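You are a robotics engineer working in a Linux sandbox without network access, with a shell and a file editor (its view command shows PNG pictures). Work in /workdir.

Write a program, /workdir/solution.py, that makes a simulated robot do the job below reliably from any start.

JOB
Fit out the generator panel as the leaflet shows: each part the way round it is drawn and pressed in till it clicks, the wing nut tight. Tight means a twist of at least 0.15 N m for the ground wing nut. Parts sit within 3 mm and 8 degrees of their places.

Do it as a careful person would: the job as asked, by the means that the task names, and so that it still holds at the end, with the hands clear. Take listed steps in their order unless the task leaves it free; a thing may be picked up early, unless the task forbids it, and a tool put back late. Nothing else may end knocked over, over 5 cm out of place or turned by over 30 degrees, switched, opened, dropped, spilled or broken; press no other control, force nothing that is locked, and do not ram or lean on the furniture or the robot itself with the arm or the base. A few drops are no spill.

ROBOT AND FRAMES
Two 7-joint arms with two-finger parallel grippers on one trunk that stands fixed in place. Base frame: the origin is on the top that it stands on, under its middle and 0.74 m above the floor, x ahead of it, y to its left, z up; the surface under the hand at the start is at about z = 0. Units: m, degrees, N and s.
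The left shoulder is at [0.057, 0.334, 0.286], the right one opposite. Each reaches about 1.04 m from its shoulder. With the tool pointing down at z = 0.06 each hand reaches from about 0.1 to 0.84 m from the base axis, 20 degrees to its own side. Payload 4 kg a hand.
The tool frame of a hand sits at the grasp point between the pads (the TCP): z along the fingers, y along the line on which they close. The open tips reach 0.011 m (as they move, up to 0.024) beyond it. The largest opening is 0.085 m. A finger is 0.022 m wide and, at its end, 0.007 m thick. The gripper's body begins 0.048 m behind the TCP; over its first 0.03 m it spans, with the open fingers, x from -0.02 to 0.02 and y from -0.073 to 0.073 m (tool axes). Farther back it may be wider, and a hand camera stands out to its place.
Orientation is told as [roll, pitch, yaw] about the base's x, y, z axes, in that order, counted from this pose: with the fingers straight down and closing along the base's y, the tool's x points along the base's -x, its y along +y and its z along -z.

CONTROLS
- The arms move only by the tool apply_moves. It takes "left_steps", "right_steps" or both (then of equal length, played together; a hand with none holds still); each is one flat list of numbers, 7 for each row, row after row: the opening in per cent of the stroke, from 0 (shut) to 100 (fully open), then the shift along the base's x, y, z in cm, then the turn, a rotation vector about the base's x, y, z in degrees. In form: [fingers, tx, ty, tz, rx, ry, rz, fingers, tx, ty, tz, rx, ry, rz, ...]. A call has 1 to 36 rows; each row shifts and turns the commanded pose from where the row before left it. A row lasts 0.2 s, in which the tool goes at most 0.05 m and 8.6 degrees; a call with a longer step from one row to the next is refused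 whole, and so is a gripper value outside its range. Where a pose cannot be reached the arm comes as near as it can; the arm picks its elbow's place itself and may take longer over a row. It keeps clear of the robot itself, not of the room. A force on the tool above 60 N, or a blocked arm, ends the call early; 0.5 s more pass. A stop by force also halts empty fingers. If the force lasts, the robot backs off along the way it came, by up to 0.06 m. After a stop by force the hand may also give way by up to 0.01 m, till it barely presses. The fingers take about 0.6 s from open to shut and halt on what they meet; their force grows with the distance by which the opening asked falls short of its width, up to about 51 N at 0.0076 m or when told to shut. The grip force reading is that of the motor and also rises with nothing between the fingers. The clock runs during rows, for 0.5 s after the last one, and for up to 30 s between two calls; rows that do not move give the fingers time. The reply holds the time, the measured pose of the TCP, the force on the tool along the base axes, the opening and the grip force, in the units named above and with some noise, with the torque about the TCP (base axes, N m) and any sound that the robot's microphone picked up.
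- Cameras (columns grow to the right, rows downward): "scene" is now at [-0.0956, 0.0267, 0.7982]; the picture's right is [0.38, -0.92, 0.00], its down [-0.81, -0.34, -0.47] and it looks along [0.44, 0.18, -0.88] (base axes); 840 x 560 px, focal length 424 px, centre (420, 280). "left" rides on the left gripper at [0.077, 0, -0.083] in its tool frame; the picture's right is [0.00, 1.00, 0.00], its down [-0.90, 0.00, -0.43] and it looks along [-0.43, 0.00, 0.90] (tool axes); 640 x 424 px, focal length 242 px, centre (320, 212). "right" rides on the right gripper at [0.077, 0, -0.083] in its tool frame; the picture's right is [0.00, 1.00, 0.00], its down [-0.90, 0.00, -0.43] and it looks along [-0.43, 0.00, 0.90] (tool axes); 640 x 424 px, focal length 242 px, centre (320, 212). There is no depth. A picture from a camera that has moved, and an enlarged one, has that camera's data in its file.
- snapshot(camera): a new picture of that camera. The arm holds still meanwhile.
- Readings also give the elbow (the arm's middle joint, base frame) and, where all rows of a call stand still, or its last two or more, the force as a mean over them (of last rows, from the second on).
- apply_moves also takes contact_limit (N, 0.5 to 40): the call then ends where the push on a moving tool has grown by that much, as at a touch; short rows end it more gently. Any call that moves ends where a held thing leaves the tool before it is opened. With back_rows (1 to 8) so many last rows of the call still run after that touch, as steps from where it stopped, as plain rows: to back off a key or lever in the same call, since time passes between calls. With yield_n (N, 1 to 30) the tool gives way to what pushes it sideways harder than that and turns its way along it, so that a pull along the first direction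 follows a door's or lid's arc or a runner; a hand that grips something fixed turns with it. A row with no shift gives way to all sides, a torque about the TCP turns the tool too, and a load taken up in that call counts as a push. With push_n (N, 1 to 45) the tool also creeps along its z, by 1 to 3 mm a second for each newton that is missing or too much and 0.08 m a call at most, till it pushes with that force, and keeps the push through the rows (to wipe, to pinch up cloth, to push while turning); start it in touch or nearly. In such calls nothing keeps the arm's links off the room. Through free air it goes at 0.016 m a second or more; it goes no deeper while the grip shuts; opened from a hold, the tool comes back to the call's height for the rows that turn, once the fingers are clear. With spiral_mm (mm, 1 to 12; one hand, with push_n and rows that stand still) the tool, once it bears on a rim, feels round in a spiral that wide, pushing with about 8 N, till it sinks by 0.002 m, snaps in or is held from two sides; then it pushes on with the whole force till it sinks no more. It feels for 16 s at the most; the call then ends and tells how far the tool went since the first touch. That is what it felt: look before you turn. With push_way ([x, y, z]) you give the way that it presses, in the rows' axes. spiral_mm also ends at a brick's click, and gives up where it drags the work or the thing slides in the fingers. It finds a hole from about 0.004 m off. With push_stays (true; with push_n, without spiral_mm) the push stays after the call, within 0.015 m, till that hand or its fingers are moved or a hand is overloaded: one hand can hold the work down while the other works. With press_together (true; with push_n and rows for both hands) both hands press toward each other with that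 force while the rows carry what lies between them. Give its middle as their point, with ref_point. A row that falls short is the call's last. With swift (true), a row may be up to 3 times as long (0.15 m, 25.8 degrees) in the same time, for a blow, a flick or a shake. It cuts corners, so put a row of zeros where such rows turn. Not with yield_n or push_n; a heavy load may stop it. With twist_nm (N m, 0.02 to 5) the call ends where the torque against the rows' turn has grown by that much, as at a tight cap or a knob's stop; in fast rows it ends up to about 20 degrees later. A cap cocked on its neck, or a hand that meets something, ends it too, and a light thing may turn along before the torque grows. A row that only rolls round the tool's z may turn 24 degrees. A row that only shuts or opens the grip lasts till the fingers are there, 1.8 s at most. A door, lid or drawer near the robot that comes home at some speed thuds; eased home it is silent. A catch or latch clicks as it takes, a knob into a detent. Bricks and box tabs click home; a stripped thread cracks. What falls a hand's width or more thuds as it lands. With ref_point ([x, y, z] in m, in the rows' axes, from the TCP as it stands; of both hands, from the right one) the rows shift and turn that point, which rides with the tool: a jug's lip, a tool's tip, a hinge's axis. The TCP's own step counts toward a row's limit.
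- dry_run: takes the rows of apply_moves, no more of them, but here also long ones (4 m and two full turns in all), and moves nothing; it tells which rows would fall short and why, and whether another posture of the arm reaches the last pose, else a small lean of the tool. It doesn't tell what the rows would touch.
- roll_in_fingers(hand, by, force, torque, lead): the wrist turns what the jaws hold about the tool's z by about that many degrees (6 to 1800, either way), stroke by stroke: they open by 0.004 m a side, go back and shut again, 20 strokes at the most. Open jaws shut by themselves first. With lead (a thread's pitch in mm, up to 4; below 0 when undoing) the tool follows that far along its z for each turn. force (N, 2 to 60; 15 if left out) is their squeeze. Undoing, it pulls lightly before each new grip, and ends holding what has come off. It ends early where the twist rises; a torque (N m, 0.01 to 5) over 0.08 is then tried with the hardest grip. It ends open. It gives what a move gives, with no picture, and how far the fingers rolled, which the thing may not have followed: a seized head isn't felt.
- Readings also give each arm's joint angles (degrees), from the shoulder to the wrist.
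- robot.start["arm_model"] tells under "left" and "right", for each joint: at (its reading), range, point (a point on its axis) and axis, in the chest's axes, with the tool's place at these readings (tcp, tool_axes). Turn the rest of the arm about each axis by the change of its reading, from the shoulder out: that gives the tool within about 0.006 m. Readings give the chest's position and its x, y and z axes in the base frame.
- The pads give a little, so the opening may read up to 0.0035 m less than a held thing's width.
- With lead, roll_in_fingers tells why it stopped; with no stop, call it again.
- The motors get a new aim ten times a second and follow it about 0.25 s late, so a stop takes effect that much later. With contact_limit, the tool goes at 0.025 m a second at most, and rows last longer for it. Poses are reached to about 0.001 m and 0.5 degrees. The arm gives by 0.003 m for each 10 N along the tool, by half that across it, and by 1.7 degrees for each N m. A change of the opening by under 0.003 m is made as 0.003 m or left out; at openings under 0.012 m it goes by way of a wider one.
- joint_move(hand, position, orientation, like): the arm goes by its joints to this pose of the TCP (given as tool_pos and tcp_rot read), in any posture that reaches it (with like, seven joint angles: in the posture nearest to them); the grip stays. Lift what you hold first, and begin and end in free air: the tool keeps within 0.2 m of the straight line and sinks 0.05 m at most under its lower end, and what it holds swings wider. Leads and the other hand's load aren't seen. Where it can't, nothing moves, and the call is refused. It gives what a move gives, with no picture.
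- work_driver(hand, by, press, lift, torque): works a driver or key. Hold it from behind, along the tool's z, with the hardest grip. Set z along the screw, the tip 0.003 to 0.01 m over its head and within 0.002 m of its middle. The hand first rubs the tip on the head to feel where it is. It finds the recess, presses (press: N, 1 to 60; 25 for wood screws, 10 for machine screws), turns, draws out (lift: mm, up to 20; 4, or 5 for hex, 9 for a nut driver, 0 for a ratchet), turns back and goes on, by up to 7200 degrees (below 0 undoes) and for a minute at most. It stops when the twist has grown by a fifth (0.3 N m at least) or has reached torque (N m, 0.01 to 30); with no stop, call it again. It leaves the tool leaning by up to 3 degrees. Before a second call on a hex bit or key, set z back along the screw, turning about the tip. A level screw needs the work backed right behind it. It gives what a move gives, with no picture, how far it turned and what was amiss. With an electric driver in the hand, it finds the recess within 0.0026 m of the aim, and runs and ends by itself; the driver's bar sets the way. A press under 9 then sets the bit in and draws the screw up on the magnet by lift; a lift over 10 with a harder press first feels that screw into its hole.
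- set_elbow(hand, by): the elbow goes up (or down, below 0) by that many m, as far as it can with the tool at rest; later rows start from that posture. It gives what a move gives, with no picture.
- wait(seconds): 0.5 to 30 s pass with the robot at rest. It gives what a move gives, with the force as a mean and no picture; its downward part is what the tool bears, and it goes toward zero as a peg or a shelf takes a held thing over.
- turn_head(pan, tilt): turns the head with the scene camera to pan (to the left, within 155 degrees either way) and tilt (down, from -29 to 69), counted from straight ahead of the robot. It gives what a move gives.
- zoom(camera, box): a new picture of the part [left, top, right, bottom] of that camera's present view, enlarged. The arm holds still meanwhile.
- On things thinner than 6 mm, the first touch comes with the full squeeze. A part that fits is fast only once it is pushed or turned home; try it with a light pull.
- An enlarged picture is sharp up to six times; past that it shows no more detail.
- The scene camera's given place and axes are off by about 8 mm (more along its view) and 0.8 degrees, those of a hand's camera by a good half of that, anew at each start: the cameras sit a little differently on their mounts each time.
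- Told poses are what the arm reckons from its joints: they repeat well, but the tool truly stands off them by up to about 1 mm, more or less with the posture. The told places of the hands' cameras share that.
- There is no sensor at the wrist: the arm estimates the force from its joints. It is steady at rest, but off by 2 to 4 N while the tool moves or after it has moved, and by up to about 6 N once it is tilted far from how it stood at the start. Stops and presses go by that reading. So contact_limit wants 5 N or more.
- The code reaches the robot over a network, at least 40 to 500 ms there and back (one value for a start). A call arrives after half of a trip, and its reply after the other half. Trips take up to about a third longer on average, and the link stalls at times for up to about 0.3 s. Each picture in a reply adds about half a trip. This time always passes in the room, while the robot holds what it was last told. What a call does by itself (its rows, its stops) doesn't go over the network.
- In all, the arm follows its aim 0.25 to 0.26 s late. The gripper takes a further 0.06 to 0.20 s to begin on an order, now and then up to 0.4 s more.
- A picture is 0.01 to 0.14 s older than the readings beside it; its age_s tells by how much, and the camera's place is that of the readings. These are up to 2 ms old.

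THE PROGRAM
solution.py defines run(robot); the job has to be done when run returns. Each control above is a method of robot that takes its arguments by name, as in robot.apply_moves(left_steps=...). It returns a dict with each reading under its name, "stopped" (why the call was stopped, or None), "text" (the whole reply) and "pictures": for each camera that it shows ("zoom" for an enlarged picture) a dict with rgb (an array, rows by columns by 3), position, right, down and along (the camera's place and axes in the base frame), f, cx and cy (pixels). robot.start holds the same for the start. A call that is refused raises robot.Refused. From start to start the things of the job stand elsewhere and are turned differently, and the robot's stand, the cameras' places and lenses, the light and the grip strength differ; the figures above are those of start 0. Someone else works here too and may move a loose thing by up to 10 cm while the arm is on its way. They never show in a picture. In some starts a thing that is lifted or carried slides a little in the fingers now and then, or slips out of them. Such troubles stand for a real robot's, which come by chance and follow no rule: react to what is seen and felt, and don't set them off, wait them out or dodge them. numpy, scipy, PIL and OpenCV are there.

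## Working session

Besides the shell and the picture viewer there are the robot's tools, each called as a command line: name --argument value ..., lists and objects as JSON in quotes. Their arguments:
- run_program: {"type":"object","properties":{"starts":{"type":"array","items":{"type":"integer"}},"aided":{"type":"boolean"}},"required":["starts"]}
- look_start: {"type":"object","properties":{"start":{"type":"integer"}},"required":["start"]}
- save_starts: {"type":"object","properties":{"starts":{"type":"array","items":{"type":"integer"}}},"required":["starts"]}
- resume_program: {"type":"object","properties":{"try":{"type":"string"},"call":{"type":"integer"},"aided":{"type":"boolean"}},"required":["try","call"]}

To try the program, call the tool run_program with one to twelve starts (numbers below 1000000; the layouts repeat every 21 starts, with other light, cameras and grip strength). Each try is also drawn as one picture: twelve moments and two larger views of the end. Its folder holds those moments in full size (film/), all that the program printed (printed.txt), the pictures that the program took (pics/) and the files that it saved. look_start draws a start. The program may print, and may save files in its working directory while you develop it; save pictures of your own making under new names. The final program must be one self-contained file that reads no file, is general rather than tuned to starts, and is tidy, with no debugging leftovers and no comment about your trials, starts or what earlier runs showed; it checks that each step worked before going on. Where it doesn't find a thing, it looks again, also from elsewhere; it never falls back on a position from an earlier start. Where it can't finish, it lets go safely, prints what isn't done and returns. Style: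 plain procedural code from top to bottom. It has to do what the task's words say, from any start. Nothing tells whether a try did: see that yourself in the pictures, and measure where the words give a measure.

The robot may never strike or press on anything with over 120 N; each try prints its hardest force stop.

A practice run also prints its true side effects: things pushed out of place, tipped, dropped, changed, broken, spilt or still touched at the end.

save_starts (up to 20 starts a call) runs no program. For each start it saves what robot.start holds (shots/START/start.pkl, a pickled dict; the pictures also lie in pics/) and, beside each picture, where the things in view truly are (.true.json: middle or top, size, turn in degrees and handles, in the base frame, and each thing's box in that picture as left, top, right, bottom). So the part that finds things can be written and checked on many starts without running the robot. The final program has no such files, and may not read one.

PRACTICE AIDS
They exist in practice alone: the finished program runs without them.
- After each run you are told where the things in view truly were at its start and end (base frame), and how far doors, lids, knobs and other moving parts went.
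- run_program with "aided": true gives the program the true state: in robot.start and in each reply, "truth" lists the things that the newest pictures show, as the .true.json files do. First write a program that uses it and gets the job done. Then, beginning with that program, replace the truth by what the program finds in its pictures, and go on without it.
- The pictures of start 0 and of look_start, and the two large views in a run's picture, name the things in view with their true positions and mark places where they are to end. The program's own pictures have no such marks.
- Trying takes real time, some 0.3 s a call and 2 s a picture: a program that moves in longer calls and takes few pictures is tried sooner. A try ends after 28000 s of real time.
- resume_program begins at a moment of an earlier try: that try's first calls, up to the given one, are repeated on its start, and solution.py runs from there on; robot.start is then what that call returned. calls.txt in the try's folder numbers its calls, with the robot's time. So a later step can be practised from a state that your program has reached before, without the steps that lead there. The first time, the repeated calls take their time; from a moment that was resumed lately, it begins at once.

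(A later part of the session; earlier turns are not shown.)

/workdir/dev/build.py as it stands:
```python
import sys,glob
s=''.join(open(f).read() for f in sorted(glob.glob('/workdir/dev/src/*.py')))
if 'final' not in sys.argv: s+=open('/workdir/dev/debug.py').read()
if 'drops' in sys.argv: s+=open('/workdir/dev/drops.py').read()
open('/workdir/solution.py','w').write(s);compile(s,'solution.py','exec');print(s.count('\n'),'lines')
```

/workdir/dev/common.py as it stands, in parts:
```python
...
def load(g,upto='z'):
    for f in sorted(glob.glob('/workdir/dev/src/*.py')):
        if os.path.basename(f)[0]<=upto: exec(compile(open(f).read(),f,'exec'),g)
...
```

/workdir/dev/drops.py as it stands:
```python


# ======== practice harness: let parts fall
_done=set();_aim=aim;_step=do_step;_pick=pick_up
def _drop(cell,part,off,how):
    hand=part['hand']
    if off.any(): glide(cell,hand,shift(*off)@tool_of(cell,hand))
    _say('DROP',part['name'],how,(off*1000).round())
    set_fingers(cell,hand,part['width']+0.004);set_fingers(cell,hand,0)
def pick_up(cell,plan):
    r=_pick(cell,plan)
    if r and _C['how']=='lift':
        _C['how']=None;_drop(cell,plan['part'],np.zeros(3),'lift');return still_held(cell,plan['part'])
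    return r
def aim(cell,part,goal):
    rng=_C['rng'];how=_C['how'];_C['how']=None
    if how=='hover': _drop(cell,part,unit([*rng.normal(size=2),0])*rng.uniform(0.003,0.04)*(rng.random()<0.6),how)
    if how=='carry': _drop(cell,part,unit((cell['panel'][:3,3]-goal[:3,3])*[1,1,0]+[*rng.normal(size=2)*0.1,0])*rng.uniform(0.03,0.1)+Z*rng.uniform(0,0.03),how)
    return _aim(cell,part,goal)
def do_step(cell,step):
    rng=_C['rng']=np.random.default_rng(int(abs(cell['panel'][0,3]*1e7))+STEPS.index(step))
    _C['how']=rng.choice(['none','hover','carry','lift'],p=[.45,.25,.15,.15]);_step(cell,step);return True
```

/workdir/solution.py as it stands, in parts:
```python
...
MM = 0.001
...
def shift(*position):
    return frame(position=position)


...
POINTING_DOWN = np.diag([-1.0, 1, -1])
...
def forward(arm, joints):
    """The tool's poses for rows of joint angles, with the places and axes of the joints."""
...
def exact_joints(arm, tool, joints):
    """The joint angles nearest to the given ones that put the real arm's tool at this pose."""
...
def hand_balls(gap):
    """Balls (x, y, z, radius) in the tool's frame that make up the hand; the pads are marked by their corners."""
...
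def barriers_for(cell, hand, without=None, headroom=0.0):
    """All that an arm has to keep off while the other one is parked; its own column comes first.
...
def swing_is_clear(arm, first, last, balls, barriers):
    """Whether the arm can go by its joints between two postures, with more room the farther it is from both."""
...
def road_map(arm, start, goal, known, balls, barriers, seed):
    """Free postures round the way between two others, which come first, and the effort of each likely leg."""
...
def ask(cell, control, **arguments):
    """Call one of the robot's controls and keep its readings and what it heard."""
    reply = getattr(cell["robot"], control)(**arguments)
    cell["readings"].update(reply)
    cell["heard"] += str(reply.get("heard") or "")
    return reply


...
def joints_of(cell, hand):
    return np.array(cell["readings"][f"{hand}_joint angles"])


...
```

run_program --starts '[36,40,57,47,48,78,61,68,69,74,42,43]' --aided true

```text
start 36: the program ran to its end; ended at 1103 s after 518 calls; force stops 0; side effects: none; picture: runs/026_start36/film.png
truly, at the start (base frame, m): ground collar middle [0.108, 0.078, 0.005], turned 19.0 degrees; square outlet middle [0.539, 0.524, 0.017], turned -174.0 degrees; square outlet middle [0.438, 0.466, 0.017], turned 152.0 degrees; reset breaker middle [0.141, 0.331, 0.011], turned 120.0 degrees; reset breaker middle [0.105, -0.078, 0.011], turned 174.0 degrees; round outlet middle [0.138, 0.16, 0.019], turned -62.0 degrees; accessory port middle [0.194, -0.08, 0.017], turned 135.0 degrees; engine switch middle [0.324, 0.582, 0.014], turned 106.0 degrees; volt meter middle [0.418, 0.374, 0.018], turned -140.0 degrees; hour meter middle [0.354, 0.645, 0.016], turned -121.0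 degrees; green pilot light middle [0.26, 0.59, 0.013], turned 154.0 degrees; dust cap middle [0.414, 0.031, 0.009], turned 23.0 degrees; ground wing nut middle [0.286, -0.006, 0.009], turned -116.0 degrees; generator panel leaflet middle [0.591, 0.216, 0.133], turned -93.0 degrees
truly, at the end (base frame, m): ground collar middle [0.331, 0.146, 0.05], turned -12.0 degrees; square outlet middle [0.259, 0.455, 0.037], turned -90.0 degrees; square outlet middle [0.259, 0.39, 0.037], turned -90.0 degrees; reset breaker middle [0.259, 0.211, 0.042], turned 90.0 degrees; reset breaker middle [0.259, 0.335, 0.042], turned -90.0 degrees; round outlet middle [0.259, 0.273, 0.035], turned -90.0 degrees; accessory port middle [0.259, 0.152, 0.037], turned 135.0 degrees; engine switch middle [0.331, 0.46, 0.042], turned -90.0 degrees; volt meter middle [0.331, 0.395, 0.036], turned -90.0 degrees; hour meter middle [0.331, 0.32, 0.038], turned -90.0 degrees; green pilot light middle [0.331, 0.258, 0.042], turned 4.0 degrees; orange pilot light middle [0.331, 0.211, 0.042], turned 78.0 degrees; dust cap middle [0.259, 0.152, 0.054], turned 52.0 degrees; ground wing nut middle [0.331, 0.145, 0.063], turned -81.0 degrees
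All parts are fitted.

start 40: the program ran to its end; ended at 896 s after 504 calls; force stops 0; side effects: none; picture: runs/026_start40/film.png
truly, at the start (base frame, m): ground collar middle [0.121, 0.176, 0.005], turned 7.0 degrees; square outlet middle [0.821, -0.081, 0.017], turned 155.0 degrees; square outlet middle [0.907, 0.07, 0.017], turned -62.0 degrees; reset breaker middle [0.185, -0.124, 0.011], turned 90.0 degrees; reset breaker middle [0.063, 0.107, 0.011], turned 20.0 degrees; round outlet middle [0.424, 0.139, 0.019], turned -70.0 degrees; accessory port middle [0.061, -0.075, 0.017], turned -157.0 degrees; engine switch middle [0.705, 0.219, 0.014], turned -16.0 degrees; volt meter middle [0.713, -0.041, 0.018], turned 147.0 degrees; hour meter middle [0.505, -0.123, 0.016], turned 115.0 degrees; green pilot light middle [0.79, 0.038, 0.013], turned 42.0 degrees; orange pilot light middle [0.484, 0.239, 0.013], turned -53.0 degrees; dust cap middle [0.187, 0.137, 0.009], turned -100.0 degrees; ground wing nut middle [0.113, -0.171, 0.009], turned -64.0 degrees; generator panel leaflet middle [0.394, -0.27, 0.133], turned 180.0 degrees
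truly, at the end (base frame, m): ground collar middle [0.246, -0.031, 0.05], turned -23.0 degrees; square outlet middle [0.555, 0.041, 0.037], turned -180.0 degrees; square outlet middle [0.49, 0.041, 0.037], turned 180.0 degrees; reset breaker middle [0.435, 0.041, 0.042], turned -1.0 degrees; reset breaker middle [0.311, 0.041, 0.042], turned 0.0 degrees; round outlet middle [0.373, 0.041, 0.035], turned -180.0 degrees; accessory port middle [0.252, 0.041, 0.037], turned -129.0 degrees; engine switch middle [0.56, -0.031, 0.042], turned 180.0 degrees; volt meter middle [0.495, -0.031, 0.036], turned -180.0 degrees; hour meter middle [0.42, -0.031, 0.038], turned 180.0 degrees; green pilot light middle [0.358, -0.031, 0.042], turned -77.0 degrees; orange pilot light middle [0.311, -0.031, 0.042], turned -23.0 degrees; dust cap middle [0.252, 0.041, 0.054], turned -161.0 degrees; ground wing nut middle [0.245, -0.031, 0.063], turned -21.0 degrees; generator panel leaflet middle [0.394, -0.27, 0.133], turned 180.0 degrees
All parts are fitted.

start 57: the program ran to its end; ended at 873 s after 475 calls; force stops 0; side effects: none; picture: runs/026_start57/film.png
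truly, at the start (base frame, m): ground collar middle [0.108, 0.078, 0.005], turned 19.0 degrees; square outlet middle [0.539, 0.524, 0.017], turned -174.0 degrees; square outlet middle [0.438, 0.466, 0.017], turned 152.0 degrees; reset breaker middle [0.141, 0.331, 0.011], turned 120.0 degrees; reset breaker middle [0.105, -0.078, 0.011], turned 174.0 degrees; round outlet middle [0.138, 0.16, 0.019], turned -62.0 degrees; accessory port middle [0.194, -0.08, 0.017], turned 135.0 degrees; engine switch middle [0.324, 0.582, 0.014], turned 106.0 degrees; volt meter middle [0.418, 0.374, 0.018], turned -140.0 degrees; hour meter middle [0.354, 0.645, 0.016], turned -121.0 degrees; green pilot light middle [0.26, 0.59, 0.013], turned 154.0 degrees; dust cap middle [0.414, 0.031, 0.009], turned 23.0 degrees; ground wing nut middle [0.286, -0.006, 0.009], turned -116.0 degrees; generator panel leaflet middle [0.591, 0.216, 0.133], turned -93.0 degrees
truly, at the end (base frame, m): ground collar middle [0.331, 0.146, 0.05], turned -11.0 degrees; square outlet middle [0.259, 0.455, 0.037], turned -90.0 degrees; square outlet middle [0.259, 0.39, 0.037], turned -90.0 degrees; reset breaker middle [0.259, 0.211, 0.042], turned 90.0 degrees; reset breaker middle [0.259, 0.335, 0.042], turned -90.0 degrees; round outlet middle [0.259, 0.273, 0.035], turned -90.0 degrees; accessory port middle [0.259, 0.152, 0.037], turned 135.0 degrees; engine switch middle [0.331, 0.46, 0.042], turned -90.0 degrees; volt meter middle [0.331, 0.395, 0.036], turned -90.0 degrees; hour meter middle [0.331, 0.32, 0.038], turned -90.0 degrees; green pilot light middle [0.331, 0.258, 0.042], turned 63.0 degrees; orange pilot light middle [0.331, 0.211, 0.042], turned 78.0 degrees; dust cap middle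 [0.259, 0.152, 0.054], turned 52.0 degrees; ground wing nut middle [0.331, 0.145, 0.063], turned -72.0 degrees
All parts are fitted.

start 47: the program ran to its end; ended at 1034 s after 537 calls; force stops 0; side effects: none; picture: runs/026_start47/film.png
truly, at the start (base frame, m): ground collar middle [0.031, 0.115, 0.005], turned -35.0 degrees; square outlet middle [0.573, 0.265, 0.017], turned 176.0 degrees; square outlet middle [0.711, 0.348, 0.017], turned -138.0 degrees; reset breaker middle [0.299, -0.019, 0.011], turned -127.0 degrees; reset breaker middle [0.142, 0.173, 0.011], turned 100.0 degrees; round outlet middle [0.326, -0.161, 0.019], turned 134.0 degrees; accessory port middle [0.198, -0.035, 0.017], turned -99.0 degrees; engine switch middle [0.564, 0.39, 0.014], turned 45.0 degrees; volt meter middle [0.238, 0.513, 0.018], turned 65.0 degrees; hour meter middle [0.18, 0.392, 0.016], turned -144.0 degrees; green pilot light middle [0.667, 0.531, 0.013], turned 158.0 degrees; orange pilot light middle [0.468, 0.463, 0.013], turned 12.0 degrees; dust cap middle [0.066, 0.072, 0.009], turned 50.0 degrees; ground wing nut middle [0.102, -0.046, 0.009], turned -12.0 degrees; generator panel leaflet middle [0.598, 0.048, 0.133], turned -143.0 degrees
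truly, at the end (base frame, m): ground collar middle [0.266, 0.081, 0.05], turned -50.0 degrees; square outlet middle [0.388, 0.305, 0.037], turned -135.0 degrees; square outlet middle [0.434, 0.351, 0.037], turned -135.0 degrees; reset breaker middle [0.349, 0.266, 0.042], turned 44.0 degrees; reset breaker middle [0.262, 0.178, 0.042], turned 45.0 degrees; round outlet middle [0.305, 0.222, 0.035], turned -135.0 degrees; accessory port middle [0.22, 0.137, 0.037], turned -88.0 degrees; engine switch middle [0.489, 0.303, 0.042], turned -135.0 degrees; volt meter middle [0.443, 0.257, 0.036], turned -135.0 degrees; hour meter middle [0.39, 0.204, 0.038], turned -135.0 degrees; green pilot light middle [0.346, 0.161, 0.042], turned 113.0 degrees; orange pilot light middle [0.313, 0.127, 0.042], turned -33.0 degrees; dust cap middle [0.22, 0.137, 0.054], turned 35.0 degrees; ground wing nut middle [0.266, 0.081, 0.063], turned 101.0 degrees
All parts are fitted.

start 48: the program ran to its end; ended at 1018 s after 505 calls; force stops 0; side effects: none; picture: runs/026_start48/film.png
truly, at the start (base frame, m): ground collar middle [0.335, -0.078, 0.005], turned 42.0 degrees; square outlet middle [0.543, 0.253, 0.017], turned -76.0 degrees; square outlet middle [0.253, 0.414, 0.017], turned -121.0 degrees; reset breaker middle [0.33, -0.147, 0.011], turned -163.0 degrees; reset breaker middle [0.066, -0.062, 0.011], turned -23.0 degrees; round outlet middle [0.312, -0.226, 0.019], turned 54.0 degrees; accessory port middle [0.08, 0.213, 0.017], turned -81.0 degrees; engine switch middle [0.205, 0.355, 0.014], turned 172.0 degrees; volt meter middle [0.52, 0.433, 0.018], turned 100.0 degrees; hour meter middle [0.401, 0.059, 0.016], turned 58.0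 degrees; green pilot light middle [0.415, 0.127, 0.013], turned 64.0 degrees; orange pilot light middle [0.51, 0.148, 0.013], turned 87.0 degrees; dust cap middle [0.292, -0.01, 0.009], turned 9.0 degrees; ground wing nut middle [-0.037, -0.124, 0.009], turned -62.0 degrees; generator panel leaflet middle [0.593, -0.011, 0.133], turned -131.0 degrees
truly, at the end (base frame, m): square outlet middle [0.363, 0.28, 0.037], turned -135.0 degrees; square outlet middle [0.317, 0.234, 0.037], turned -134.0 degrees; reset breaker middle [0.279, 0.195, 0.042], turned 45.0 degrees; reset breaker middle [0.191, 0.108, 0.042], turned 45.0 degrees; round outlet middle [0.235, 0.151, 0.035], turned 105.0 degrees; accessory port middle [0.149, 0.066, 0.037], turned 28.0 degrees; engine switch middle [0.418, 0.233, 0.042], turned -135.0 degrees; volt meter middle [0.372, 0.187, 0.036], turned -135.0 degrees; hour meter middle [0.319, 0.134, 0.038], turned -135.0 degrees; green pilot light middle [0.275, 0.09, 0.042], turned 18.0 degrees; orange pilot light middle [0.242, 0.057, 0.042], turned 73.0 degrees; dust cap middle [0.149, 0.066, 0.054], turned 28.0 degrees; ground wing nut middle [0.195, 0.01, 0.063], turned -33.0 degrees
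All parts are fitted.

start 78: the program ran to its end; ended at 946 s after 506 calls; force stops 0; side effects: none; picture: runs/026_start78/film.png
truly, at the start (base frame, m): ground collar middle [0.108, 0.078, 0.005], turned 19.0 degrees; square outlet middle [0.539, 0.524, 0.017], turned -174.0 degrees; square outlet middle [0.438, 0.466, 0.017], turned 152.0 degrees; reset breaker middle [0.141, 0.331, 0.011], turned 120.0 degrees; reset breaker middle [0.105, -0.078, 0.011], turned 174.0 degrees; round outlet middle [0.138, 0.16, 0.019], turned -62.0 degrees; accessory port middle [0.194, -0.08, 0.017], turned 135.0 degrees; engine switch middle [0.324, 0.582, 0.014], turned 106.0 degrees; volt meter middle [0.418, 0.374, 0.018], turned -140.0 degrees; hour meter middle [0.354, 0.645, 0.016], turned -121.0 degrees; green pilot light middle [0.26, 0.59, 0.013], turned 154.0 degrees; dust cap middle [0.414, 0.031, 0.009], turned 23.0 degrees; ground wing nut middle [0.286, -0.006, 0.009], turned -116.0 degrees; generator panel leaflet middle [0.591, 0.216, 0.133], turned -93.0 degrees
truly, at the end (base frame, m): ground collar middle [0.331, 0.146, 0.05], turned -12.0 degrees; square outlet middle [0.259, 0.455, 0.037], turned -91.0 degrees; square outlet middle [0.259, 0.39, 0.037], turned -90.0 degrees; reset breaker middle [0.259, 0.211, 0.042], turned 90.0 degrees; reset breaker middle [0.259, 0.335, 0.042], turned -90.0 degrees; round outlet middle [0.259, 0.273, 0.035], turned -90.0 degrees; accessory port middle [0.259, 0.152, 0.037], turned 135.0 degrees; engine switch middle [0.331, 0.46, 0.042], turned -90.0 degrees; volt meter middle [0.331, 0.395, 0.036], turned -90.0 degrees; hour meter middle [0.331, 0.32, 0.038], turned -90.0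 degrees; green pilot light middle [0.331, 0.258, 0.042], turned 64.0 degrees; orange pilot light middle [0.331, 0.211, 0.042], turned 78.0 degrees; dust cap middle [0.259, 0.152, 0.054], turned 51.0 degrees; ground wing nut middle [0.331, 0.145, 0.063], turned 13.0 degrees
All parts are fitted.

start 61: the program ran to its end; ended at 1014 s after 514 calls; force stops 0; side effects: none; picture: runs/026_start61/film.png
truly, at the start (base frame, m): ground collar middle [0.121, 0.176, 0.005], turned 7.0 degrees; square outlet middle [0.821, -0.081, 0.017], turned 155.0 degrees; square outlet middle [0.907, 0.07, 0.017], turned -62.0 degrees; reset breaker middle [0.185, -0.124, 0.011], turned 90.0 degrees; reset breaker middle [0.063, 0.107, 0.011], turned 20.0 degrees; round outlet middle [0.424, 0.139, 0.019], turned -70.0 degrees; accessory port middle [0.061, -0.075, 0.017], turned -157.0 degrees; engine switch middle [0.705, 0.219, 0.014], turned -16.0 degrees; volt meter middle [0.713, -0.041, 0.018], turned 147.0 degrees; hour meter middle [0.505, -0.123, 0.016], turned 115.0 degrees; green pilot light middle [0.79, 0.038, 0.013], turned 42.0 degrees; orange pilot light middle [0.484, 0.239, 0.013], turned -53.0 degrees; dust cap middle [0.187, 0.137, 0.009], turned -100.0 degrees; ground wing nut middle [0.113, -0.171, 0.009], turned -64.0 degrees; generator panel leaflet middle [0.394, -0.27, 0.133], turned 180.0 degrees
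truly, at the end (base frame, m): ground collar middle [0.246, -0.031, 0.05], turned 7.0 degrees; square outlet middle [0.555, 0.041, 0.037], turned 180.0 degrees; square outlet middle [0.49, 0.041, 0.037], turned 180.0 degrees; reset breaker middle [0.435, 0.041, 0.042], turned 0.0 degrees; reset breaker middle [0.311, 0.041, 0.042], turned -1.0 degrees; round outlet middle [0.373, 0.041, 0.035], turned -178.0 degrees; accessory port middle [0.252, 0.041, 0.037], turned -129.0 degrees; engine switch middle [0.56, -0.031, 0.042], turned 180.0 degrees; volt meter middle [0.495, -0.031, 0.036], turned 180.0 degrees; hour meter middle [0.42, -0.031, 0.038], turned 180.0 degrees; green pilot light middle [0.358, -0.031, 0.042], turned -79.0 degrees; orange pilot light middle [0.311, -0.031, 0.042], turned 7.0 degrees; dust cap middle [0.252, 0.041, 0.054], turned -131.0 degrees; ground wing nut middle [0.245, -0.031, 0.063], turned -17.0 degrees; generator panel leaflet middle [0.394, -0.27, 0.133], turned 180.0 degrees
All parts are fitted.

start 68: the program ran to its end; ended at 1115 s after 535 calls; force stops 0; side effects: none; picture: runs/026_start68/film.png
truly, at the start (base frame, m): ground collar middle [0.031, 0.115, 0.005], turned -35.0 degrees; square outlet middle [0.573, 0.265, 0.017], turned 176.0 degrees; square outlet middle [0.711, 0.348, 0.017], turned -138.0 degrees; reset breaker middle [0.299, -0.019, 0.011], turned -127.0 degrees; reset breaker middle [0.142, 0.173, 0.011], turned 100.0 degrees; round outlet middle [0.326, -0.161, 0.019], turned 134.0 degrees; accessory port middle [0.198, -0.035, 0.017], turned -99.0 degrees; engine switch middle [0.564, 0.39, 0.014], turned 45.0 degrees; volt meter middle [0.238, 0.513, 0.018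], turned 65.0 degrees; hour meter middle [0.18, 0.392, 0.016], turned -144.0 degrees; green pilot light middle [0.667, 0.531, 0.013], turned 158.0 degrees; orange pilot light middle [0.468, 0.463, 0.013], turned 12.0 degrees; dust cap middle [0.066, 0.072, 0.009], turned 50.0 degrees; ground wing nut middle [0.102, -0.046, 0.009], turned -12.0 degrees; generator panel leaflet middle [0.598, 0.048, 0.133], turned -143.0 degrees
truly, at the end (base frame, m): ground collar middle [0.266, 0.081, 0.05], turned -77.0 degrees; square outlet middle [0.388, 0.305, 0.037], turned -135.0 degrees; square outlet middle [0.434, 0.351, 0.037], turned -135.0 degrees; reset breaker middle [0.349, 0.266, 0.042], turned 45.0 degrees; reset breaker middle [0.262, 0.178, 0.042], turned 45.0 degrees; round outlet middle [0.305, 0.222, 0.035], turned -135.0 degrees; accessory port middle [0.22, 0.137, 0.037], turned -88.0 degrees; engine switch middle [0.489, 0.303, 0.042], turned -135.0 degrees; volt meter middle [0.443, 0.257, 0.036], turned -135.0 degrees; hour meter middle [0.39, 0.204, 0.038], turned -135.0 degrees; green pilot light middle [0.346, 0.161, 0.042], turned 142.0 degrees; orange pilot light middle [0.313, 0.127, 0.042], turned -33.0 degrees; dust cap middle [0.22, 0.137, 0.054], turned 35.0 degrees; ground wing nut middle [0.266, 0.081, 0.063], turned -60.0 degrees
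All parts are fitted.

start 69: the program ran to its end; ended at 1103 s after 498 calls; force stops 0; side effects: none; picture: runs/026_start69/film.png
truly, at the start (base frame, m): ground collar middle [0.335, -0.078, 0.005], turned 42.0 degrees; square outlet middle [0.543, 0.253, 0.017], turned -76.0 degrees; square outlet middle [0.253, 0.414, 0.017], turned -121.0 degrees; reset breaker middle [0.33, -0.147, 0.011], turned -163.0 degrees; reset breaker middle [0.066, -0.062, 0.011], turned -23.0 degrees; round outlet middle [0.312, -0.226, 0.019], turned 54.0 degrees; accessory port middle [0.08, 0.213, 0.017], turned -81.0 degrees; engine switch middle [0.205, 0.355, 0.014], turned 172.0 degrees; volt meter middle [0.52, 0.433, 0.018], turned 100.0 degrees; hour meter middle [0.401, 0.059, 0.016], turned 58.0 degrees; green pilot light middle [0.415, 0.127, 0.013], turned 64.0 degrees; orange pilot light middle [0.51, 0.148, 0.013], turned 87.0 degrees; dust cap middle [0.292, -0.01, 0.009], turned 9.0 degrees; ground wing nut middle [-0.037, -0.124, 0.009], turned -62.0 degrees; generator panel leaflet middle [0.593, -0.011, 0.133], turned -131.0 degrees
truly, at the end (base frame, m): ground collar middle [0.196, 0.011, 0.05], turned 57.0 degrees; square outlet middle [0.363, 0.28, 0.037], turned -135.0 degrees; square outlet middle [0.317, 0.234, 0.037], turned -135.0 degrees; reset breaker middle [0.279, 0.195, 0.042], turned 44.0 degrees; reset breaker middle [0.191, 0.108, 0.042], turned 46.0 degrees; round outlet middle [0.235, 0.151, 0.035], turned 105.0 degrees; accessory port middle [0.149, 0.066, 0.037], turned 28.0 degrees; engine switch middle [0.418, 0.233, 0.042], turned -135.0 degrees; volt meter middle [0.372, 0.187, 0.036], turned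 -135.0 degrees; hour meter middle [0.319, 0.134, 0.038], turned -135.0 degrees; green pilot light middle [0.275, 0.09, 0.042], turned 19.0 degrees; orange pilot light middle [0.242, 0.057, 0.042], turned 163.0 degrees; dust cap middle [0.149, 0.066, 0.054], turned -35.0 degrees; ground wing nut middle [0.195, 0.01, 0.063], turned -22.0 degrees
All parts are fitted.

start 74: the program ran to its end; ended at 1070 s after 492 calls; force stops 0; side effects: none; picture: runs/026_start74/film.png
truly, at the start (base frame, m): square outlet middle [0.107, 0.224, 0.017], turned -53.0 degrees; square outlet middle [0.235, 0.45, 0.017], turned -56.0 degrees; reset breaker middle [0.11, 0.078, 0.011], turned -38.0 degrees; reset breaker middle [0.385, 0.092, 0.011], turned -180.0 degrees; round outlet middle [0.156, -0.248, 0.019], turned 146.0 degrees; accessory port middle [0.354, -0.02, 0.017], turned 44.0 degrees; engine switch middle [0.317, 0.53, 0.014], turned -175.0 degrees; hour meter middle [0.513, 0.426, 0.016], turned 96.0 degrees; green pilot light middle [0.242, 0.521, 0.013], turned 61.0 degrees; orange pilot light middle [0.252, 0.579, 0.013], turned 157.0 degrees; dust cap middle [0.301, -0.098, 0.009], turned -157.0 degrees; ground wing nut middle [0.322, -0.257, 0.009], turned 110.0 degrees; generator panel leaflet middle [0.568, 0.098, 0.133], turned -89.0 degrees
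truly, at the end (base frame, m): ground collar middle [0.281, 0.045, 0.05], turned 70.0 degrees; square outlet middle [0.209, 0.29, 0.037], turned -90.0 degrees; square outlet middle [0.209, 0.355, 0.037], turned -90.0 degrees; reset breaker middle [0.209, 0.235, 0.042], turned -90.0 degrees; reset breaker middle [0.209, 0.111, 0.042], turned -90.0 degrees; round outlet middle [0.209, 0.173, 0.035], turned 30.0 degrees; accessory port middle [0.209, 0.052, 0.037], turned 45.0 degrees; engine switch middle [0.281, 0.36, 0.042], turned -90.0 degrees; volt meter middle [0.281, 0.295, 0.036], turned -90.0 degrees; hour meter middle [0.281, 0.22, 0.038], turned -90.0 degrees; green pilot light middle [0.281, 0.158, 0.042], turned -60.0 degrees; orange pilot light middle [0.281, 0.111, 0.042], turned 65.0 degrees; dust cap middle [0.209, 0.052, 0.054], turned 172.0 degrees; ground wing nut middle [0.281, 0.045, 0.063], turned 170.0 degrees
All parts are fitted.

start 42: the program ran to its end; ended at 933 s after 501 calls; force stops 0; side effects: none; picture: runs/026_start42/film.png
truly, at the start (base frame, m): ground collar middle [0.396, 0.312, 0.005], turned 140.0 degrees; square outlet middle [0.451, 0.397, 0.017], turned 151.0 degrees; square outlet middle [0.22, 0.541, 0.017], turned -132.0 degrees; reset breaker middle [0.32, -0.023, 0.011], turned -141.0 degrees; reset breaker middle [0.099, 0.079, 0.011], turned -85.0 degrees; round outlet middle [0.484, -0.103, 0.019], turned -1.0 degrees; accessory port middle [0.367, -0.235, 0.017], turned 137.0 degrees; engine switch middle [0.476, 0.718, 0.014], turned -45.0 degrees; volt meter middle [0.216, 0.73, 0.018], turned 48.0 degrees; hour meter middle [0.323, 0.628, 0.016], turned -46.0 degrees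; green pilot light middle [0.368, 0.572, 0.013], turned -13.0 degrees; orange pilot light middle [0.08, 0.408, 0.013], turned -46.0 degrees; dust cap middle [0.165, -0.091, 0.009], turned 171.0 degrees; ground wing nut middle [0.426, 0.119, 0.009], turned 21.0 degrees; generator panel leaflet middle [0.632, 0.175, 0.133], turned -88.0 degrees
truly, at the end (base frame, m): square outlet middle [0.259, 0.34, 0.037], turned -90.0 degrees; square outlet middle [0.259, 0.405, 0.037], turned -90.0 degrees; reset breaker middle [0.259, 0.285, 0.042], turned -90.0 degrees; reset breaker middle [0.259, 0.161, 0.042], turned -90.0 degrees; round outlet middle [0.259, 0.223, 0.035], turned 29.0 degrees; accessory port middle [0.259, 0.102, 0.037], turned -163.0 degrees; engine switch middle [0.331, 0.41, 0.042], turned -90.0 degrees; volt meter middle [0.331, 0.345, 0.036], turned -90.0 degrees; hour meter middle [0.331, 0.27, 0.038], turned -90.0 degrees; green pilot light middle [0.331, 0.208, 0.042], turned -73.0 degrees; orange pilot light middle [0.331, 0.161, 0.042], turned -135.0 degrees; dust cap middle [0.259, 0.102, 0.054], turned -162.0 degrees; ground wing nut middle [0.331, 0.095, 0.063], turned -80.0 degrees
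All parts are fitted.

start 43: the program ran to its end; ended at 914 s after 484 calls; force stops 0; side effects: none; picture: runs/026_start43/film.png
truly, at the start (base frame, m): ground collar middle [0.707, -0.121, 0.005], turned -4.0 degrees; square outlet middle [0.246, 0.101, 0.017], turned -41.0 degrees; square outlet middle [0.269, -0.173, 0.017], turned -119.0 degrees; reset breaker middle [0.533, -0.171, 0.011], turned -116.0 degrees; reset breaker middle [0.717, -0.251, 0.011], turned 129.0 degrees; round outlet middle [0.837, 0.112, 0.019], turned 118.0 degrees; accessory port middle [0.928, 0.002, 0.017], turned 6.0 degrees; engine switch middle [0.427, 0.15, 0.014], turned -64.0 degrees; volt meter middle [0.05, -0.142, 0.018], turned 58.0 degrees; hour meter middle [0.192, -0.032, 0.016], turned 79.0 degrees; green pilot light middle [0.236, 0.181, 0.013], turned -20.0 degrees; orange pilot light middle [0.357, 0.106, 0.013], turned 132.0 degrees; dust cap middle [0.698, 0.145, 0.009], turned 173.0 degrees; ground wing nut middle [0.599, 0.123, 0.009], turned 107.0 degrees; generator panel leaflet middle [0.537, 0.301, 0.133], turned 0.0 degrees
truly, at the end (base frame, m): ground collar middle [0.655, 0.031, 0.05], turned -34.0 degrees; square outlet middle [0.345, -0.041, 0.037], turned 0.0 degrees; square outlet middle [0.41, -0.041, 0.037], turned 0.0 degrees; reset breaker middle [0.465, -0.041, 0.042], turned 180.0 degrees; reset breaker middle [0.589, -0.041, 0.042], turned 180.0 degrees; round outlet middle [0.527, -0.041, 0.035], turned 120.0 degrees; accessory port middle [0.648, -0.041, 0.037], turned 41.0 degrees; engine switch middle [0.34, 0.031, 0.042], turned 0.0 degrees; volt meter middle [0.405, 0.031, 0.036], turned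 0.0 degrees; hour meter middle [0.48, 0.031, 0.038], turned 0.0 degrees; green pilot light middle [0.542, 0.031, 0.042], turned 10.0 degrees; orange pilot light middle [0.589, 0.031, 0.042], turned 70.0 degrees; dust cap middle [0.648, -0.041, 0.054], turned 172.0 degrees; ground wing nut middle [0.655, 0.031, 0.063], turned -170.0 degrees; generator panel leaflet middle [0.537, 0.301, 0.133], turned 0.0 degrees
All parts are fitted.
```

```bash
cd /workdir/dev; python3 t_sum.py 026; grep -h -B2 -A3 shunted ../runs/026*/log.txt | grep -v swing | cut -c1-190
```

```text
## 026_start36 ['END real 1319'] 
   ok   volt meter      pickF1 revF1
   ok   engine switch   left1 search1 pickF1 hunt1
   ok   reset breaker   shunt1 swingF2 REF8 hunt2
   ok   accessory port  tips1
## 026_start40 ['END real 1146'] 
   ok   green pilot lig tips1
   ok   orange pilot li left1 tips1
## 026_start42 ['END real 1179'] 
   ok   ground wing nut pickF1 revF1
   ok   dust cap        tips1
## 026_start43 ['END real 1121'] 
   ok   accessory port  tips1
## 026_start47 ['END real 1335'] 
   ok   ground collar   pickF1 revF1
   ok   reset breaker   shunt2 hunt5
## 026_start48 ['END real 1308'] 
   ok   reset breaker   search1 revF1 hunt1
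## 026_start57 ['END real 1113'] 
   ok   reset breaker   shunt1 bringF1 aside1 swingF4 REF17 hunt2
## 026_start61 ['END real 1222'] 
   ok   ground wing nut pickF1 revF1
   ok   round outlet    left1 tips1
   ok   accessory port  tips1
## 026_start68 ['END real 1392'] 
   ok   reset breaker   left1 shunt1 hunt4
   ok   accessory port  tips1
## 026_start69 ['END real 1318'] 
   ok   orange pilot li pickF1 revF1
   ok   accessory port  tips1
## 026_start74 ['END real 1277'] 
   ok   engine switch   REF2
   ok   square outlet   pickF1 revF1
   ok   reset breaker   REF1
   ok   accessory port  tips1
## 026_start78 ['END real 1223'] 
   ok   ground wing nut pickF1 revF1
   ok   reset breaker   shunt1 bringF1 aside1 swingF4 REF16 hunt2
   ok   accessory port  tips1
[ 864.9] plan right cost 32.4 direct shunt w 42 [-0.021 -0.077  0.   ] pitch 60
[ 888.2] recognise w077 [120. 253.  11.] reset breaker at [119.9 252.9  10.6] yaw -60.2 lean 80 | true reset breaker d [-0.1 -0.1 -0.4] yaw 120.0 tilt 79 met 0.74
[ 888.2] shunted reset breaker at [120.3 253.2  10.7] yaw -60.3 lean 80 | true reset breaker d [ 0.3  0.2 -0.3] yaw 120.0 tilt 79
[ 888.2] plan right cost 15.7 direct False pitch 36
[ 892.6]    route 2
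--
[ 807.1]    ! apply_moves stopped in row 2 (right hand): the force on the tool changed by as much as was asked; the commanded pose now lies on the row's lin None
[ 809.9] recognise w082 [142. 175.  11.] reset breaker at [147.  185.   10.8] yaw -133.5 lean 80 | true reset breaker d [-1.  -1.  -0.2] yaw 47.0 tilt 79 met 0.85
[ 809.9] shunted reset breaker at [141.5 175.   10.6] yaw -80.4 lean 80 | true reset breaker d [ -6.5 -11.   -0.4] yaw 47.0 tilt 79
[ 809.9] plan right cost 30.3 direct shunt w 37 [-0.034  0.009  0.   ] pitch 80
[ 818.7]    route 2
--
[ 826.9] plan right cost 29.8 direct shunt w 37 [-0.077 -0.021  0.   ] pitch 80
[ 849.3] recognise w086 [ 70. 164.  11.] reset breaker at [ 69.2 163.6  11. ] yaw -135.5 lean 80 | true reset breaker d [ 0.2 -1.4  0. ] yaw 45.0 tilt 79 met 0.70
[ 849.3] shunted reset breaker at [ 69.6 164.   10.9] yaw -133.9 lean 80 | true reset breaker d [ 0.6 -1.  -0.1] yaw 45.0 tilt 79
[ 849.3] plan right cost 19.4 direct False pitch 84
[ 859.4] recognise w088 [ 69. 164.  11.] reset breaker at [ 69.1 163.6  10.5] yaw -135.2 lean 80 | true reset breaker d [ 0.1 -1.4 -0.5] yaw 45.0 tilt 79 met 0.67
--
[ 679.2] plan right cost 32.3 direct shunt w 42 [-0.021 -0.077  0.   ] pitch 60
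[ 699.4] recognise w066 [119. 254.  11.] reset breaker at [117.9 252.9  10.4] yaw -60.0 lean 80 | true reset breaker d [-0.1 -0.1 -0.6] yaw 120.0 tilt 79 met 0.72
[ 699.4] shunted reset breaker at [118.7 253.7  10.6] yaw -60.4 lean 80 | true reset breaker d [ 0.7  0.7 -0.4] yaw 120.0 tilt 79
[ 699.4] plan right cost 15.6 direct False pitch 36
[ 702.8]    route 2
--
[ 873.7]    ! apply_moves stopped in row 1 (right hand): the held thing left the tool; the commanded pose is now the measured one None
[ 876.6] recognise w091 [143. 175.  11.] reset breaker at [144.3 190.3  10.8] yaw -132.7 lean 80 | true reset breaker d [ 0.3  1.3 -0.2] yaw 47.0 tilt 79 met 0.90
[ 876.6] shunted reset breaker at [142.6 175.   10.6] yaw -80.5 lean 80 | true reset breaker d [ -1.4 -14.   -0.4] yaw 47.0 tilt 79
[ 876.6] plan right cost 21.1 direct False pitch 84
[ 880.9]    route 2
--
[ 733.0] plan right cost 32.3 direct shunt w 42 [-0.021 -0.077  0.   ] pitch 60
[ 753.6] recognise w075 [120. 253.  11.] reset breaker at [119.8 253.3  10.6] yaw -61.2 lean 80 | true reset breaker d [-0.2 -0.7 -0.4] yaw 119.0 tilt 79 met 0.78
[ 753.6] shunted reset breaker at [119.6 253.3  10.7] yaw -60.6 lean 80 | true reset breaker d [-0.4 -0.7 -0.3] yaw 119.0 tilt 79
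[ 753.6] plan right cost 15.6 direct False pitch 36
[ 757.2]    route 2
```

```bash
cd /workdir/dev; awk '/shunted/{f=1} f' ../runs/026_start57/log.txt | head -90 | cut -c1-260
```

```text
[ 699.4] shunted reset breaker at [118.7 253.7  10.6] yaw -60.4 lean 80 | true reset breaker d [ 0.7  0.7 -0.4] yaw 120.0 tilt 79
[ 699.4] plan right cost 15.6 direct False pitch 36
[ 702.8]    route 2
[ 710.0]    swing right True [ 78.  42.  18. 112.  84. -45. -42.] dq 4.0
[ 710.0] recognise w068 [118. 253.  10.] reset breaker at [118.3 253.7  10.6] yaw -59.6 lean 80 | true reset breaker d [ 0.3  0.7 -0.4] yaw 120.0 tilt 79 met 0.79
[ 710.0] plan right cost 14.8 direct False pitch 36
[ 719.8] pick_up True F [-1.9 -1.8 -1.8] gap 34.1 width 34.0
[ 719.8]    route 2
[ 719.8]    REFUSED joint_move it found no way there; nothing moved
[ 719.8]    route 2
[ 719.8]    REFUSED joint_move it found no way there; nothing moved
[ 719.8]    route 2
[ 719.8]    REFUSED joint_move it found no way there; nothing moved
[ 719.8]    route 3
[ 719.8]    REFUSED joint_move it found no way there; nothing moved
[ 719.8]    swing right False [ 37.  52. -15.  77.   0.  86. -20.] dq 129.0
[ 719.8]    route 3
[ 719.8]    REFUSED joint_move it found no way there; nothing moved
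[ 719.8]    route 3
[ 719.8]    REFUSED joint_move it found no way there; nothing moved
[ 719.8]    route 3
[ 719.8]    REFUSED joint_move it found no way there; nothing moved
[ 719.8]    route 3
[ 719.8]    REFUSED joint_move it found no way there; nothing moved
[ 719.8]    swing right False [ 15.  54. -15.  71.  -4.  88. -26.] dq 131.0
[ 719.8]    route 2
[ 719.8]    REFUSED joint_move it found no way there; nothing moved
[ 719.8]    route 2
[ 719.8]    REFUSED joint_move it found no way there; nothing moved
[ 719.8]    route 2
[ 719.8]    REFUSED joint_move it found no way there; nothing moved
[ 719.8]    route 2
[ 719.8]    REFUSED joint_move it found no way there; nothing moved
[ 719.8]    swing right False [59. 49. 16. 83. 13. 76. 39.] dq 119.0
[ 719.8]    route 2
[ 719.8]    REFUSED joint_move it found no way there; nothing moved
[ 719.8]    route 2
[ 719.8]    REFUSED joint_move it found no way there; nothing moved
[ 719.8]    route 2
[ 719.8]    REFUSED joint_move it found no way there; nothing moved
[ 719.8]    route 2
[ 719.8]    REFUSED joint_move it found no way there; nothing moved
[ 719.8]    swing right False [ 80.  36.   0. 112.  42.  55.  37.] dq 97.0
[ 719.8] bring FAILED
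[ 719.8] set_down held reset breaker at [118.6 253.4  80.3] yaw -58.3 lean 79 | true reset breaker d [-0.4  0.4 -0.7] yaw 123.0 tilt 78
[ 719.8]    route 2
[ 719.8]    REFUSED joint_move it found no way there; nothing moved
[ 719.8]    route 3
[ 736.1]    swing right True [ 16.  41. -18. 103. -23.  58. -46.] dq 0.0
[ 736.1] in hand w069 True [-0.   0.6 -0.3] [-0.1 -0.   0.2] reset breaker at [294.6 -20.6  87.6] yaw 150.2 lean 0 | true reset breaker d [-0.4 -0.6 -0.4] yaw -30.0 tilt 1
[ 743.0] recognise w071 [296. -21.  18.] reset breaker at [296.6 -20.8  17.5] yaw 149.9 lean 0 | true reset breaker d [-0.4  0.2 -0.5] yaw -30.0 tilt 0 met 0.77
[ 743.0] recognise w072 [383.  84.  12.] None
[ 743.0] set_down gone reset breaker at [296.4 -21.1  17.5] yaw 149.9 lean 0 | true reset breaker d [-0.6 -0.1 -0.5] yaw -30.0 tilt 0
[ 743.0] put_aside
[ 743.0] plan right cost 2.4 direct True pitch 0
[ 749.2]    swing right True [ 52.  26.   0. 114.  -0.  40. -82.] dq 0.0
[ 749.2] recognise w074 [297. -21.  17.] reset breaker at [297.5 -21.1  17.3] yaw 149.8 lean 0 | true reset breaker d [ 0.5 -0.1 -0.7] yaw -30.0 tilt 0 met 0.74
[ 749.2] recognise w075 [375.  84.  12.] None
[ 749.2] plan right cost 1.9 direct True pitch 0
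[ 759.0] pick_up True F [-2.1 -0.3 -0.3] gap 34.1 width 34.0
[ 765.0]    swing right True [70. 44. -0. 72.  0. 64. 20.] dq 1.0
[ 765.0] in hand w076 True [ 1.8  0.9 -1.3] [-0.  -0.4  0.2] reset breaker at [259.5 208.8 110.5] yaw -89.8 lean 0 | true reset breaker d [ 0.5 -0.2 -0.5] yaw 90.0 tilt 1
[ 765.0] aim [ 0.5  0.5 -0.2] [0. 0. 0.]
[ 770.7]    press 8 {} z 68.7 [258.8 212.6] F [-2.5 -4.5  8.5] gap 34.1 
[ 771.6] set_in True [-0.6  0.1  1.2] [ 0.2 -0.1  0.1]
[ 773.6]    press 20 {} z 68.6 [258.8 212.6] F [-3.7 -8.5 19.8] gap 34.1 
[ 775.7]    ! apply_moves None snap
[ 775.7]    press 32 {} z 67.4 [258.9 211.8] F [ -6.5 -14.7  32. ] gap 34.1 snap
[ 779.5] STEP DONE reset breaker
[ 779.5] === STEP ('round outlet', (27, -36, 0)) call 396
[ 779.5] plan right cost 1.6 direct True pitch 0
[ 782.3]    swing right True [81. 37. -0. 92.  0. 51.  8.] dq 1.0
[ 782.3] recognise w078 [137. 160.  18.] round outlet at [138.2 159.8  18.2] yaw 58.5 lean 0 | true round outlet d [ 0.2 -0.2 -0.8] yaw -62.0 tilt 0 met 0.88
[ 782.3] plan right cost 1.4 direct True pitch 0
[ 791.1] pick_up True F [-1.3 -0.7 -0.8] gap 49.7 width 49.8
[ 791.1]    route 2
[ 794.7]    swing right True [ 72.  53.  -0.  55.   0.  72. -12.] dq 0.0
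[ 794.7] in hand w079 True [-0.1 -1.1 -1. ] [ 0.  -0.   0.1] round outlet at [259.9 271.7 104.6] yaw 30.2 lean 0 | true round outlet d [ 0.9 -0.3 -0.4] yaw -90.0 tilt 0
[ 794.7] aim [ 0.2 -0.4 -0.2] [ 0. -0. -0.]
[ 800.7]    press 8 {} z 65.2 [259.3 273.7] F [-3.1 -4.8  7.6] gap 49.7 
[ 801.5] set_in True [0.3 0.1 0.1] [ 0.1  0.  -0.3]
[ 803.6]    press 20 {} z 65.1 [259.3 273.7] F [ -4.5 -10.5  20.9] gap 49.7 
[ 805.6]    ! apply_moves None snap
[ 805.6]    press 32 {} z 63.9 [259.1 273.6] F [ -7.5 -14.6  29.2] gap 49.7 snap
[ 809.8] STEP DONE round outlet
[ 809.8] === STEP ('accessory port', (148, -36, 0)) call 417
[ 809.8] plan right cost 3.3 direct True pitch 0
[ 815.5]    swing right True [ 61.  16.   0. 132.  -0.  33.  -1.] dq 3.0
[ 815.5] recognise w081 [195. -81.  16.] accessory port at [194.4 -80.5  16.1] yaw 0.0 lean 0 | true accessory port d [ 0.4 -0.5 -0.9] yaw 135.0 tilt 0 met 0.69
[ 815.5] plan right cost 2.6 direct True pitch 0
```

```bash
cd /workdir/dev; grep -h REFUSED ../runs/02[3-6]*/log.txt | cut -c10-260 | sed 's/[0-9.-]\+/N/g' | sort | uniq -c | sort -rn | head; grep -h -A8 -B3 "left the tool" ../runs/026_start{40,61}/log.txt | cut -c1-200
```

```text
     88    REFUSED joint_move it found no way there; nothing moved
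[ 508.4]    press 20 {} z 79.8 [310.4 -30.8] F [-4.1  4.6 20.4] gap 6.8 
[ 510.4]    ! apply_moves None snap
[ 510.4]    press 32 {} z 78.3 [310.3 -32.3] F [-5.4  5.9 33.3] gap 0.0 snap
[ 511.7]    ! apply_moves stopped in row 1 (left hand): the held thing left the tool; the commanded pose is now the measured one None
[ 513.1] fingertips 0 snap
[ 513.1] STEP DONE orange pilot light
[ 513.1] === STEP ('square outlet', (-155, -36, 0)) call 276
[ 513.1] plan left cost 12.9 direct False pitch 36
[ 516.2]    route 2
[ 520.9]    swing left True [29. 64. -0. 46.  5. 34. -7.] dq 1.0
[ 520.9] recognise w049 [822. -80.  16.] square outlet at [822.4 -80.8  16.7] yaw 155.3 lean 0 | true square outlet d [ 1.4  0.2 -0.3] yaw 155.0 tilt 0 met 0.98
[ 520.9] plan left cost 12.1 direct False pitch 36
--
[ 899.6]    press 45 {} z 63.7 [373.5  40.6] F [-7.8 -7.  44.9] gap 49.5 
[ 904.4] sits_right w088 True round outlet at [373.6  40.9  35.6] yaw -59.9 lean 0 | true round outlet d [ 0.6  0.9 -0.4] yaw -178.0 tilt 0
[ 911.7]    press 20 {} z 77.6 [373.4  42.5] F [-2.5 -2.7 19.1] gap 31.7 
[ 913.1]    ! apply_moves stopped in row 4 (right hand): the held thing left the tool; the commanded pose is now the measured one snap
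[ 913.1]    press 32 {} z 76.6 [373.2  42.3] F [-1.5 -0.3  1.2] gap 34.3 snap
[ 915.6] fingertips 0 snap
[ 915.6] STEP DONE round outlet
[ 915.6] === STEP ('accessory port', (148, -36, 0)) call 458
[ 915.6] plan left cost 4.1 direct True pitch 12
[ 921.1]    swing right True [ 20.   0.  -0.  80.  -0. 100.  -0.] dq 6.0
[ 921.1]    route 2
[ 929.2]    swing left True [90. 35.  0. 98.  0. 60.  0.] dq 1.0
```

```bash
cd /workdir; grep -n -B4 -A22 -m1 -i "refus" runs/026_start57/calls.txt | cut -c1-260
```

```text
(no output)
```

```bash
cd /workdir; grep -n -E " 7[0-3][0-9]\.[0-9]" runs/026_start57/calls.txt | cut -c1-260 | head -50; head -3 runs/026_start57/calls.txt
```

```text
355:355 702.8 s apply_moves
356:356 705.2 s joint_move
357:357 710.0 s joint_move
358:358 710.2 s snapshot
359:359 710.5 s zoom
360:360 713.3 s apply_moves
361:361 714.4 s apply_moves
362:362 716.8 s apply_moves
363:363 718.4 s apply_moves
364:364 719.8 s apply_moves
365:365 729.1 s joint_move
366:366 733.9 s joint_move
367:367 736.1 s joint_move
368:368 736.2 s zoom
369:369 737.4 s apply_moves
1 9.2 s joint_move
2 12.3 s joint_move
3 12.5 s zoom
```

```bash
cd /workdir/dev; python3 build.py final; cat >> ../solution.py <<'EOF'

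def run(robot):
    import pickle
    cell = pickle.load(open('/workdir/runs/026_start57/w068.pkl','rb'))['cell']
    cell['robot']=robot; cell['readings'].update(robot.start)
    hand='right'; arm=cell['arms'][hand]; home=joints_of(cell,hand); print(home, joints_of(cell,'left'))
    barriers=barriers_for(cell,hand,headroom=45*MM); balls=hand_balls(0.034); out=[]
    def go(j):
        tool=forward(arm,j[None])[0][0]
        angles = Rotation.from_matrix(tool[:3, :3] @ POINTING_DOWN).as_euler("xyz", degrees=True)
        try:
            r=ask(cell,"joint_move", hand=hand, position=tool[:3, 3].tolist(), orientation=angles.tolist(), like=j.tolist()); return True
        except robot.Refused as e: return False
    goals=[np.array(g,float) for g in ([37,52,-15,77,0,86,-20],[15,54,-15,71,-4,88,-26],[59,49,16,83,13,76,39])]
    cands=[exact_joints(arm, shift(0,0,r)@forward(arm,home[None])[0][0],home) for r in (0.03,0.06,0.13,0.22)]
    for k,g in enumerate(goals):
        stops,eff=road_map(arm,home,g,[],balls,barriers,k)
        cands+=[s for s in stops[2:] if swing_is_clear(arm,home,s,balls,barriers)][:22]
    for j in cands:
        a=joints_of(cell,hand); ok=go(j); b=joints_of(cell,hand); back=go(home) if ok else None
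        out.append((a,j,ok,b,back))
        if back is False: print('stuck'); break
    pickle.dump((out,joints_of(cell,'left')),open('legs.pkl','wb'))
    print([int(o[2]) for o in out])
EOF
```

```text
2083 lines
```

resume_program --try "026_start57" --call 364

```text
start 57: the program ran to its end; ended at 969 s after 125 calls; force stops 0; side effects: gp breaker0 is still touched; picture: runs/027_start57/film.png
truly, at the start (base frame, m): ground collar middle [0.108, 0.078, 0.005], turned 19.0 degrees; square outlet middle [0.539, 0.524, 0.017], turned -174.0 degrees; square outlet middle [0.438, 0.466, 0.017], turned 152.0 degrees; reset breaker middle [0.141, 0.331, 0.011], turned 120.0 degrees; reset breaker middle [0.105, -0.078, 0.011], turned 174.0 degrees; round outlet middle [0.138, 0.16, 0.019], turned -62.0 degrees; accessory port middle [0.194, -0.08, 0.017], turned 135.0 degrees; engine switch middle [0.324, 0.582, 0.014], turned 106.0 degrees; volt meter middle [0.418, 0.374, 0.018], turned -140.0 degrees; hour meter middle [0.354, 0.645, 0.016], turned -121.0 degrees; green pilot light middle [0.26, 0.59, 0.013], turned 154.0 degrees; dust cap middle [0.414, 0.031, 0.009], turned 23.0 degrees; ground wing nut middle [0.286, -0.006, 0.009], turned -116.0 degrees; generator panel leaflet middle [0.591, 0.216, 0.133], turned -93.0 degrees
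truly, at the end (base frame, m): square outlet middle [0.259, 0.455, 0.037], turned -90.0 degrees; square outlet middle [0.259, 0.39, 0.037], turned -90.0 degrees; reset breaker middle [0.119, 0.254, 0.08], turned 120.0 degrees; reset breaker middle [0.259, 0.335, 0.042], turned -90.0 degrees; round outlet middle [0.138, 0.16, 0.019], turned -62.0 degrees; accessory port middle [0.194, -0.08, 0.017], turned 135.0 degrees; engine switch middle [0.331, 0.46, 0.042], turned -90.0 degrees; volt meter middle [0.331, 0.395, 0.036], turned -90.0 degrees; hour meter middle [0.331, 0.32, 0.038], turned -90.0 degrees; green pilot light middle [0.331, 0.258, 0.042], turned 63.0 degrees; orange pilot light middle [0.331, 0.211, 0.042], turned 78.0 degrees; dust cap middle [0.414, 0.031, 0.009], turned 23.0 degrees
[ 75.   41.9  14.  111.7  85.4 -42.7 -42.2] [-119.9   -1.2   39.6   81.     0.7  100.1   -0.2]
[1, 1, 1, 1, 1, 1, 1, 1, 0, 1, 1, 1, 0, 1, 1, 1, 0, 1, 1, 0, 1, 1, 0, 1, 1, 1, 1, 1, 1, 1, 1, 1, 1, 0, 1, 0, 1, 1, 1, 1, 1, 1, 1, 1, 1, 1, 1, 1, 1, 1, 1, 1, 1, 0, 1, 1, 0, 0, 0, 0, 1, 1, 1, 1, 1, 0, 0, 1, 1, 0]
```

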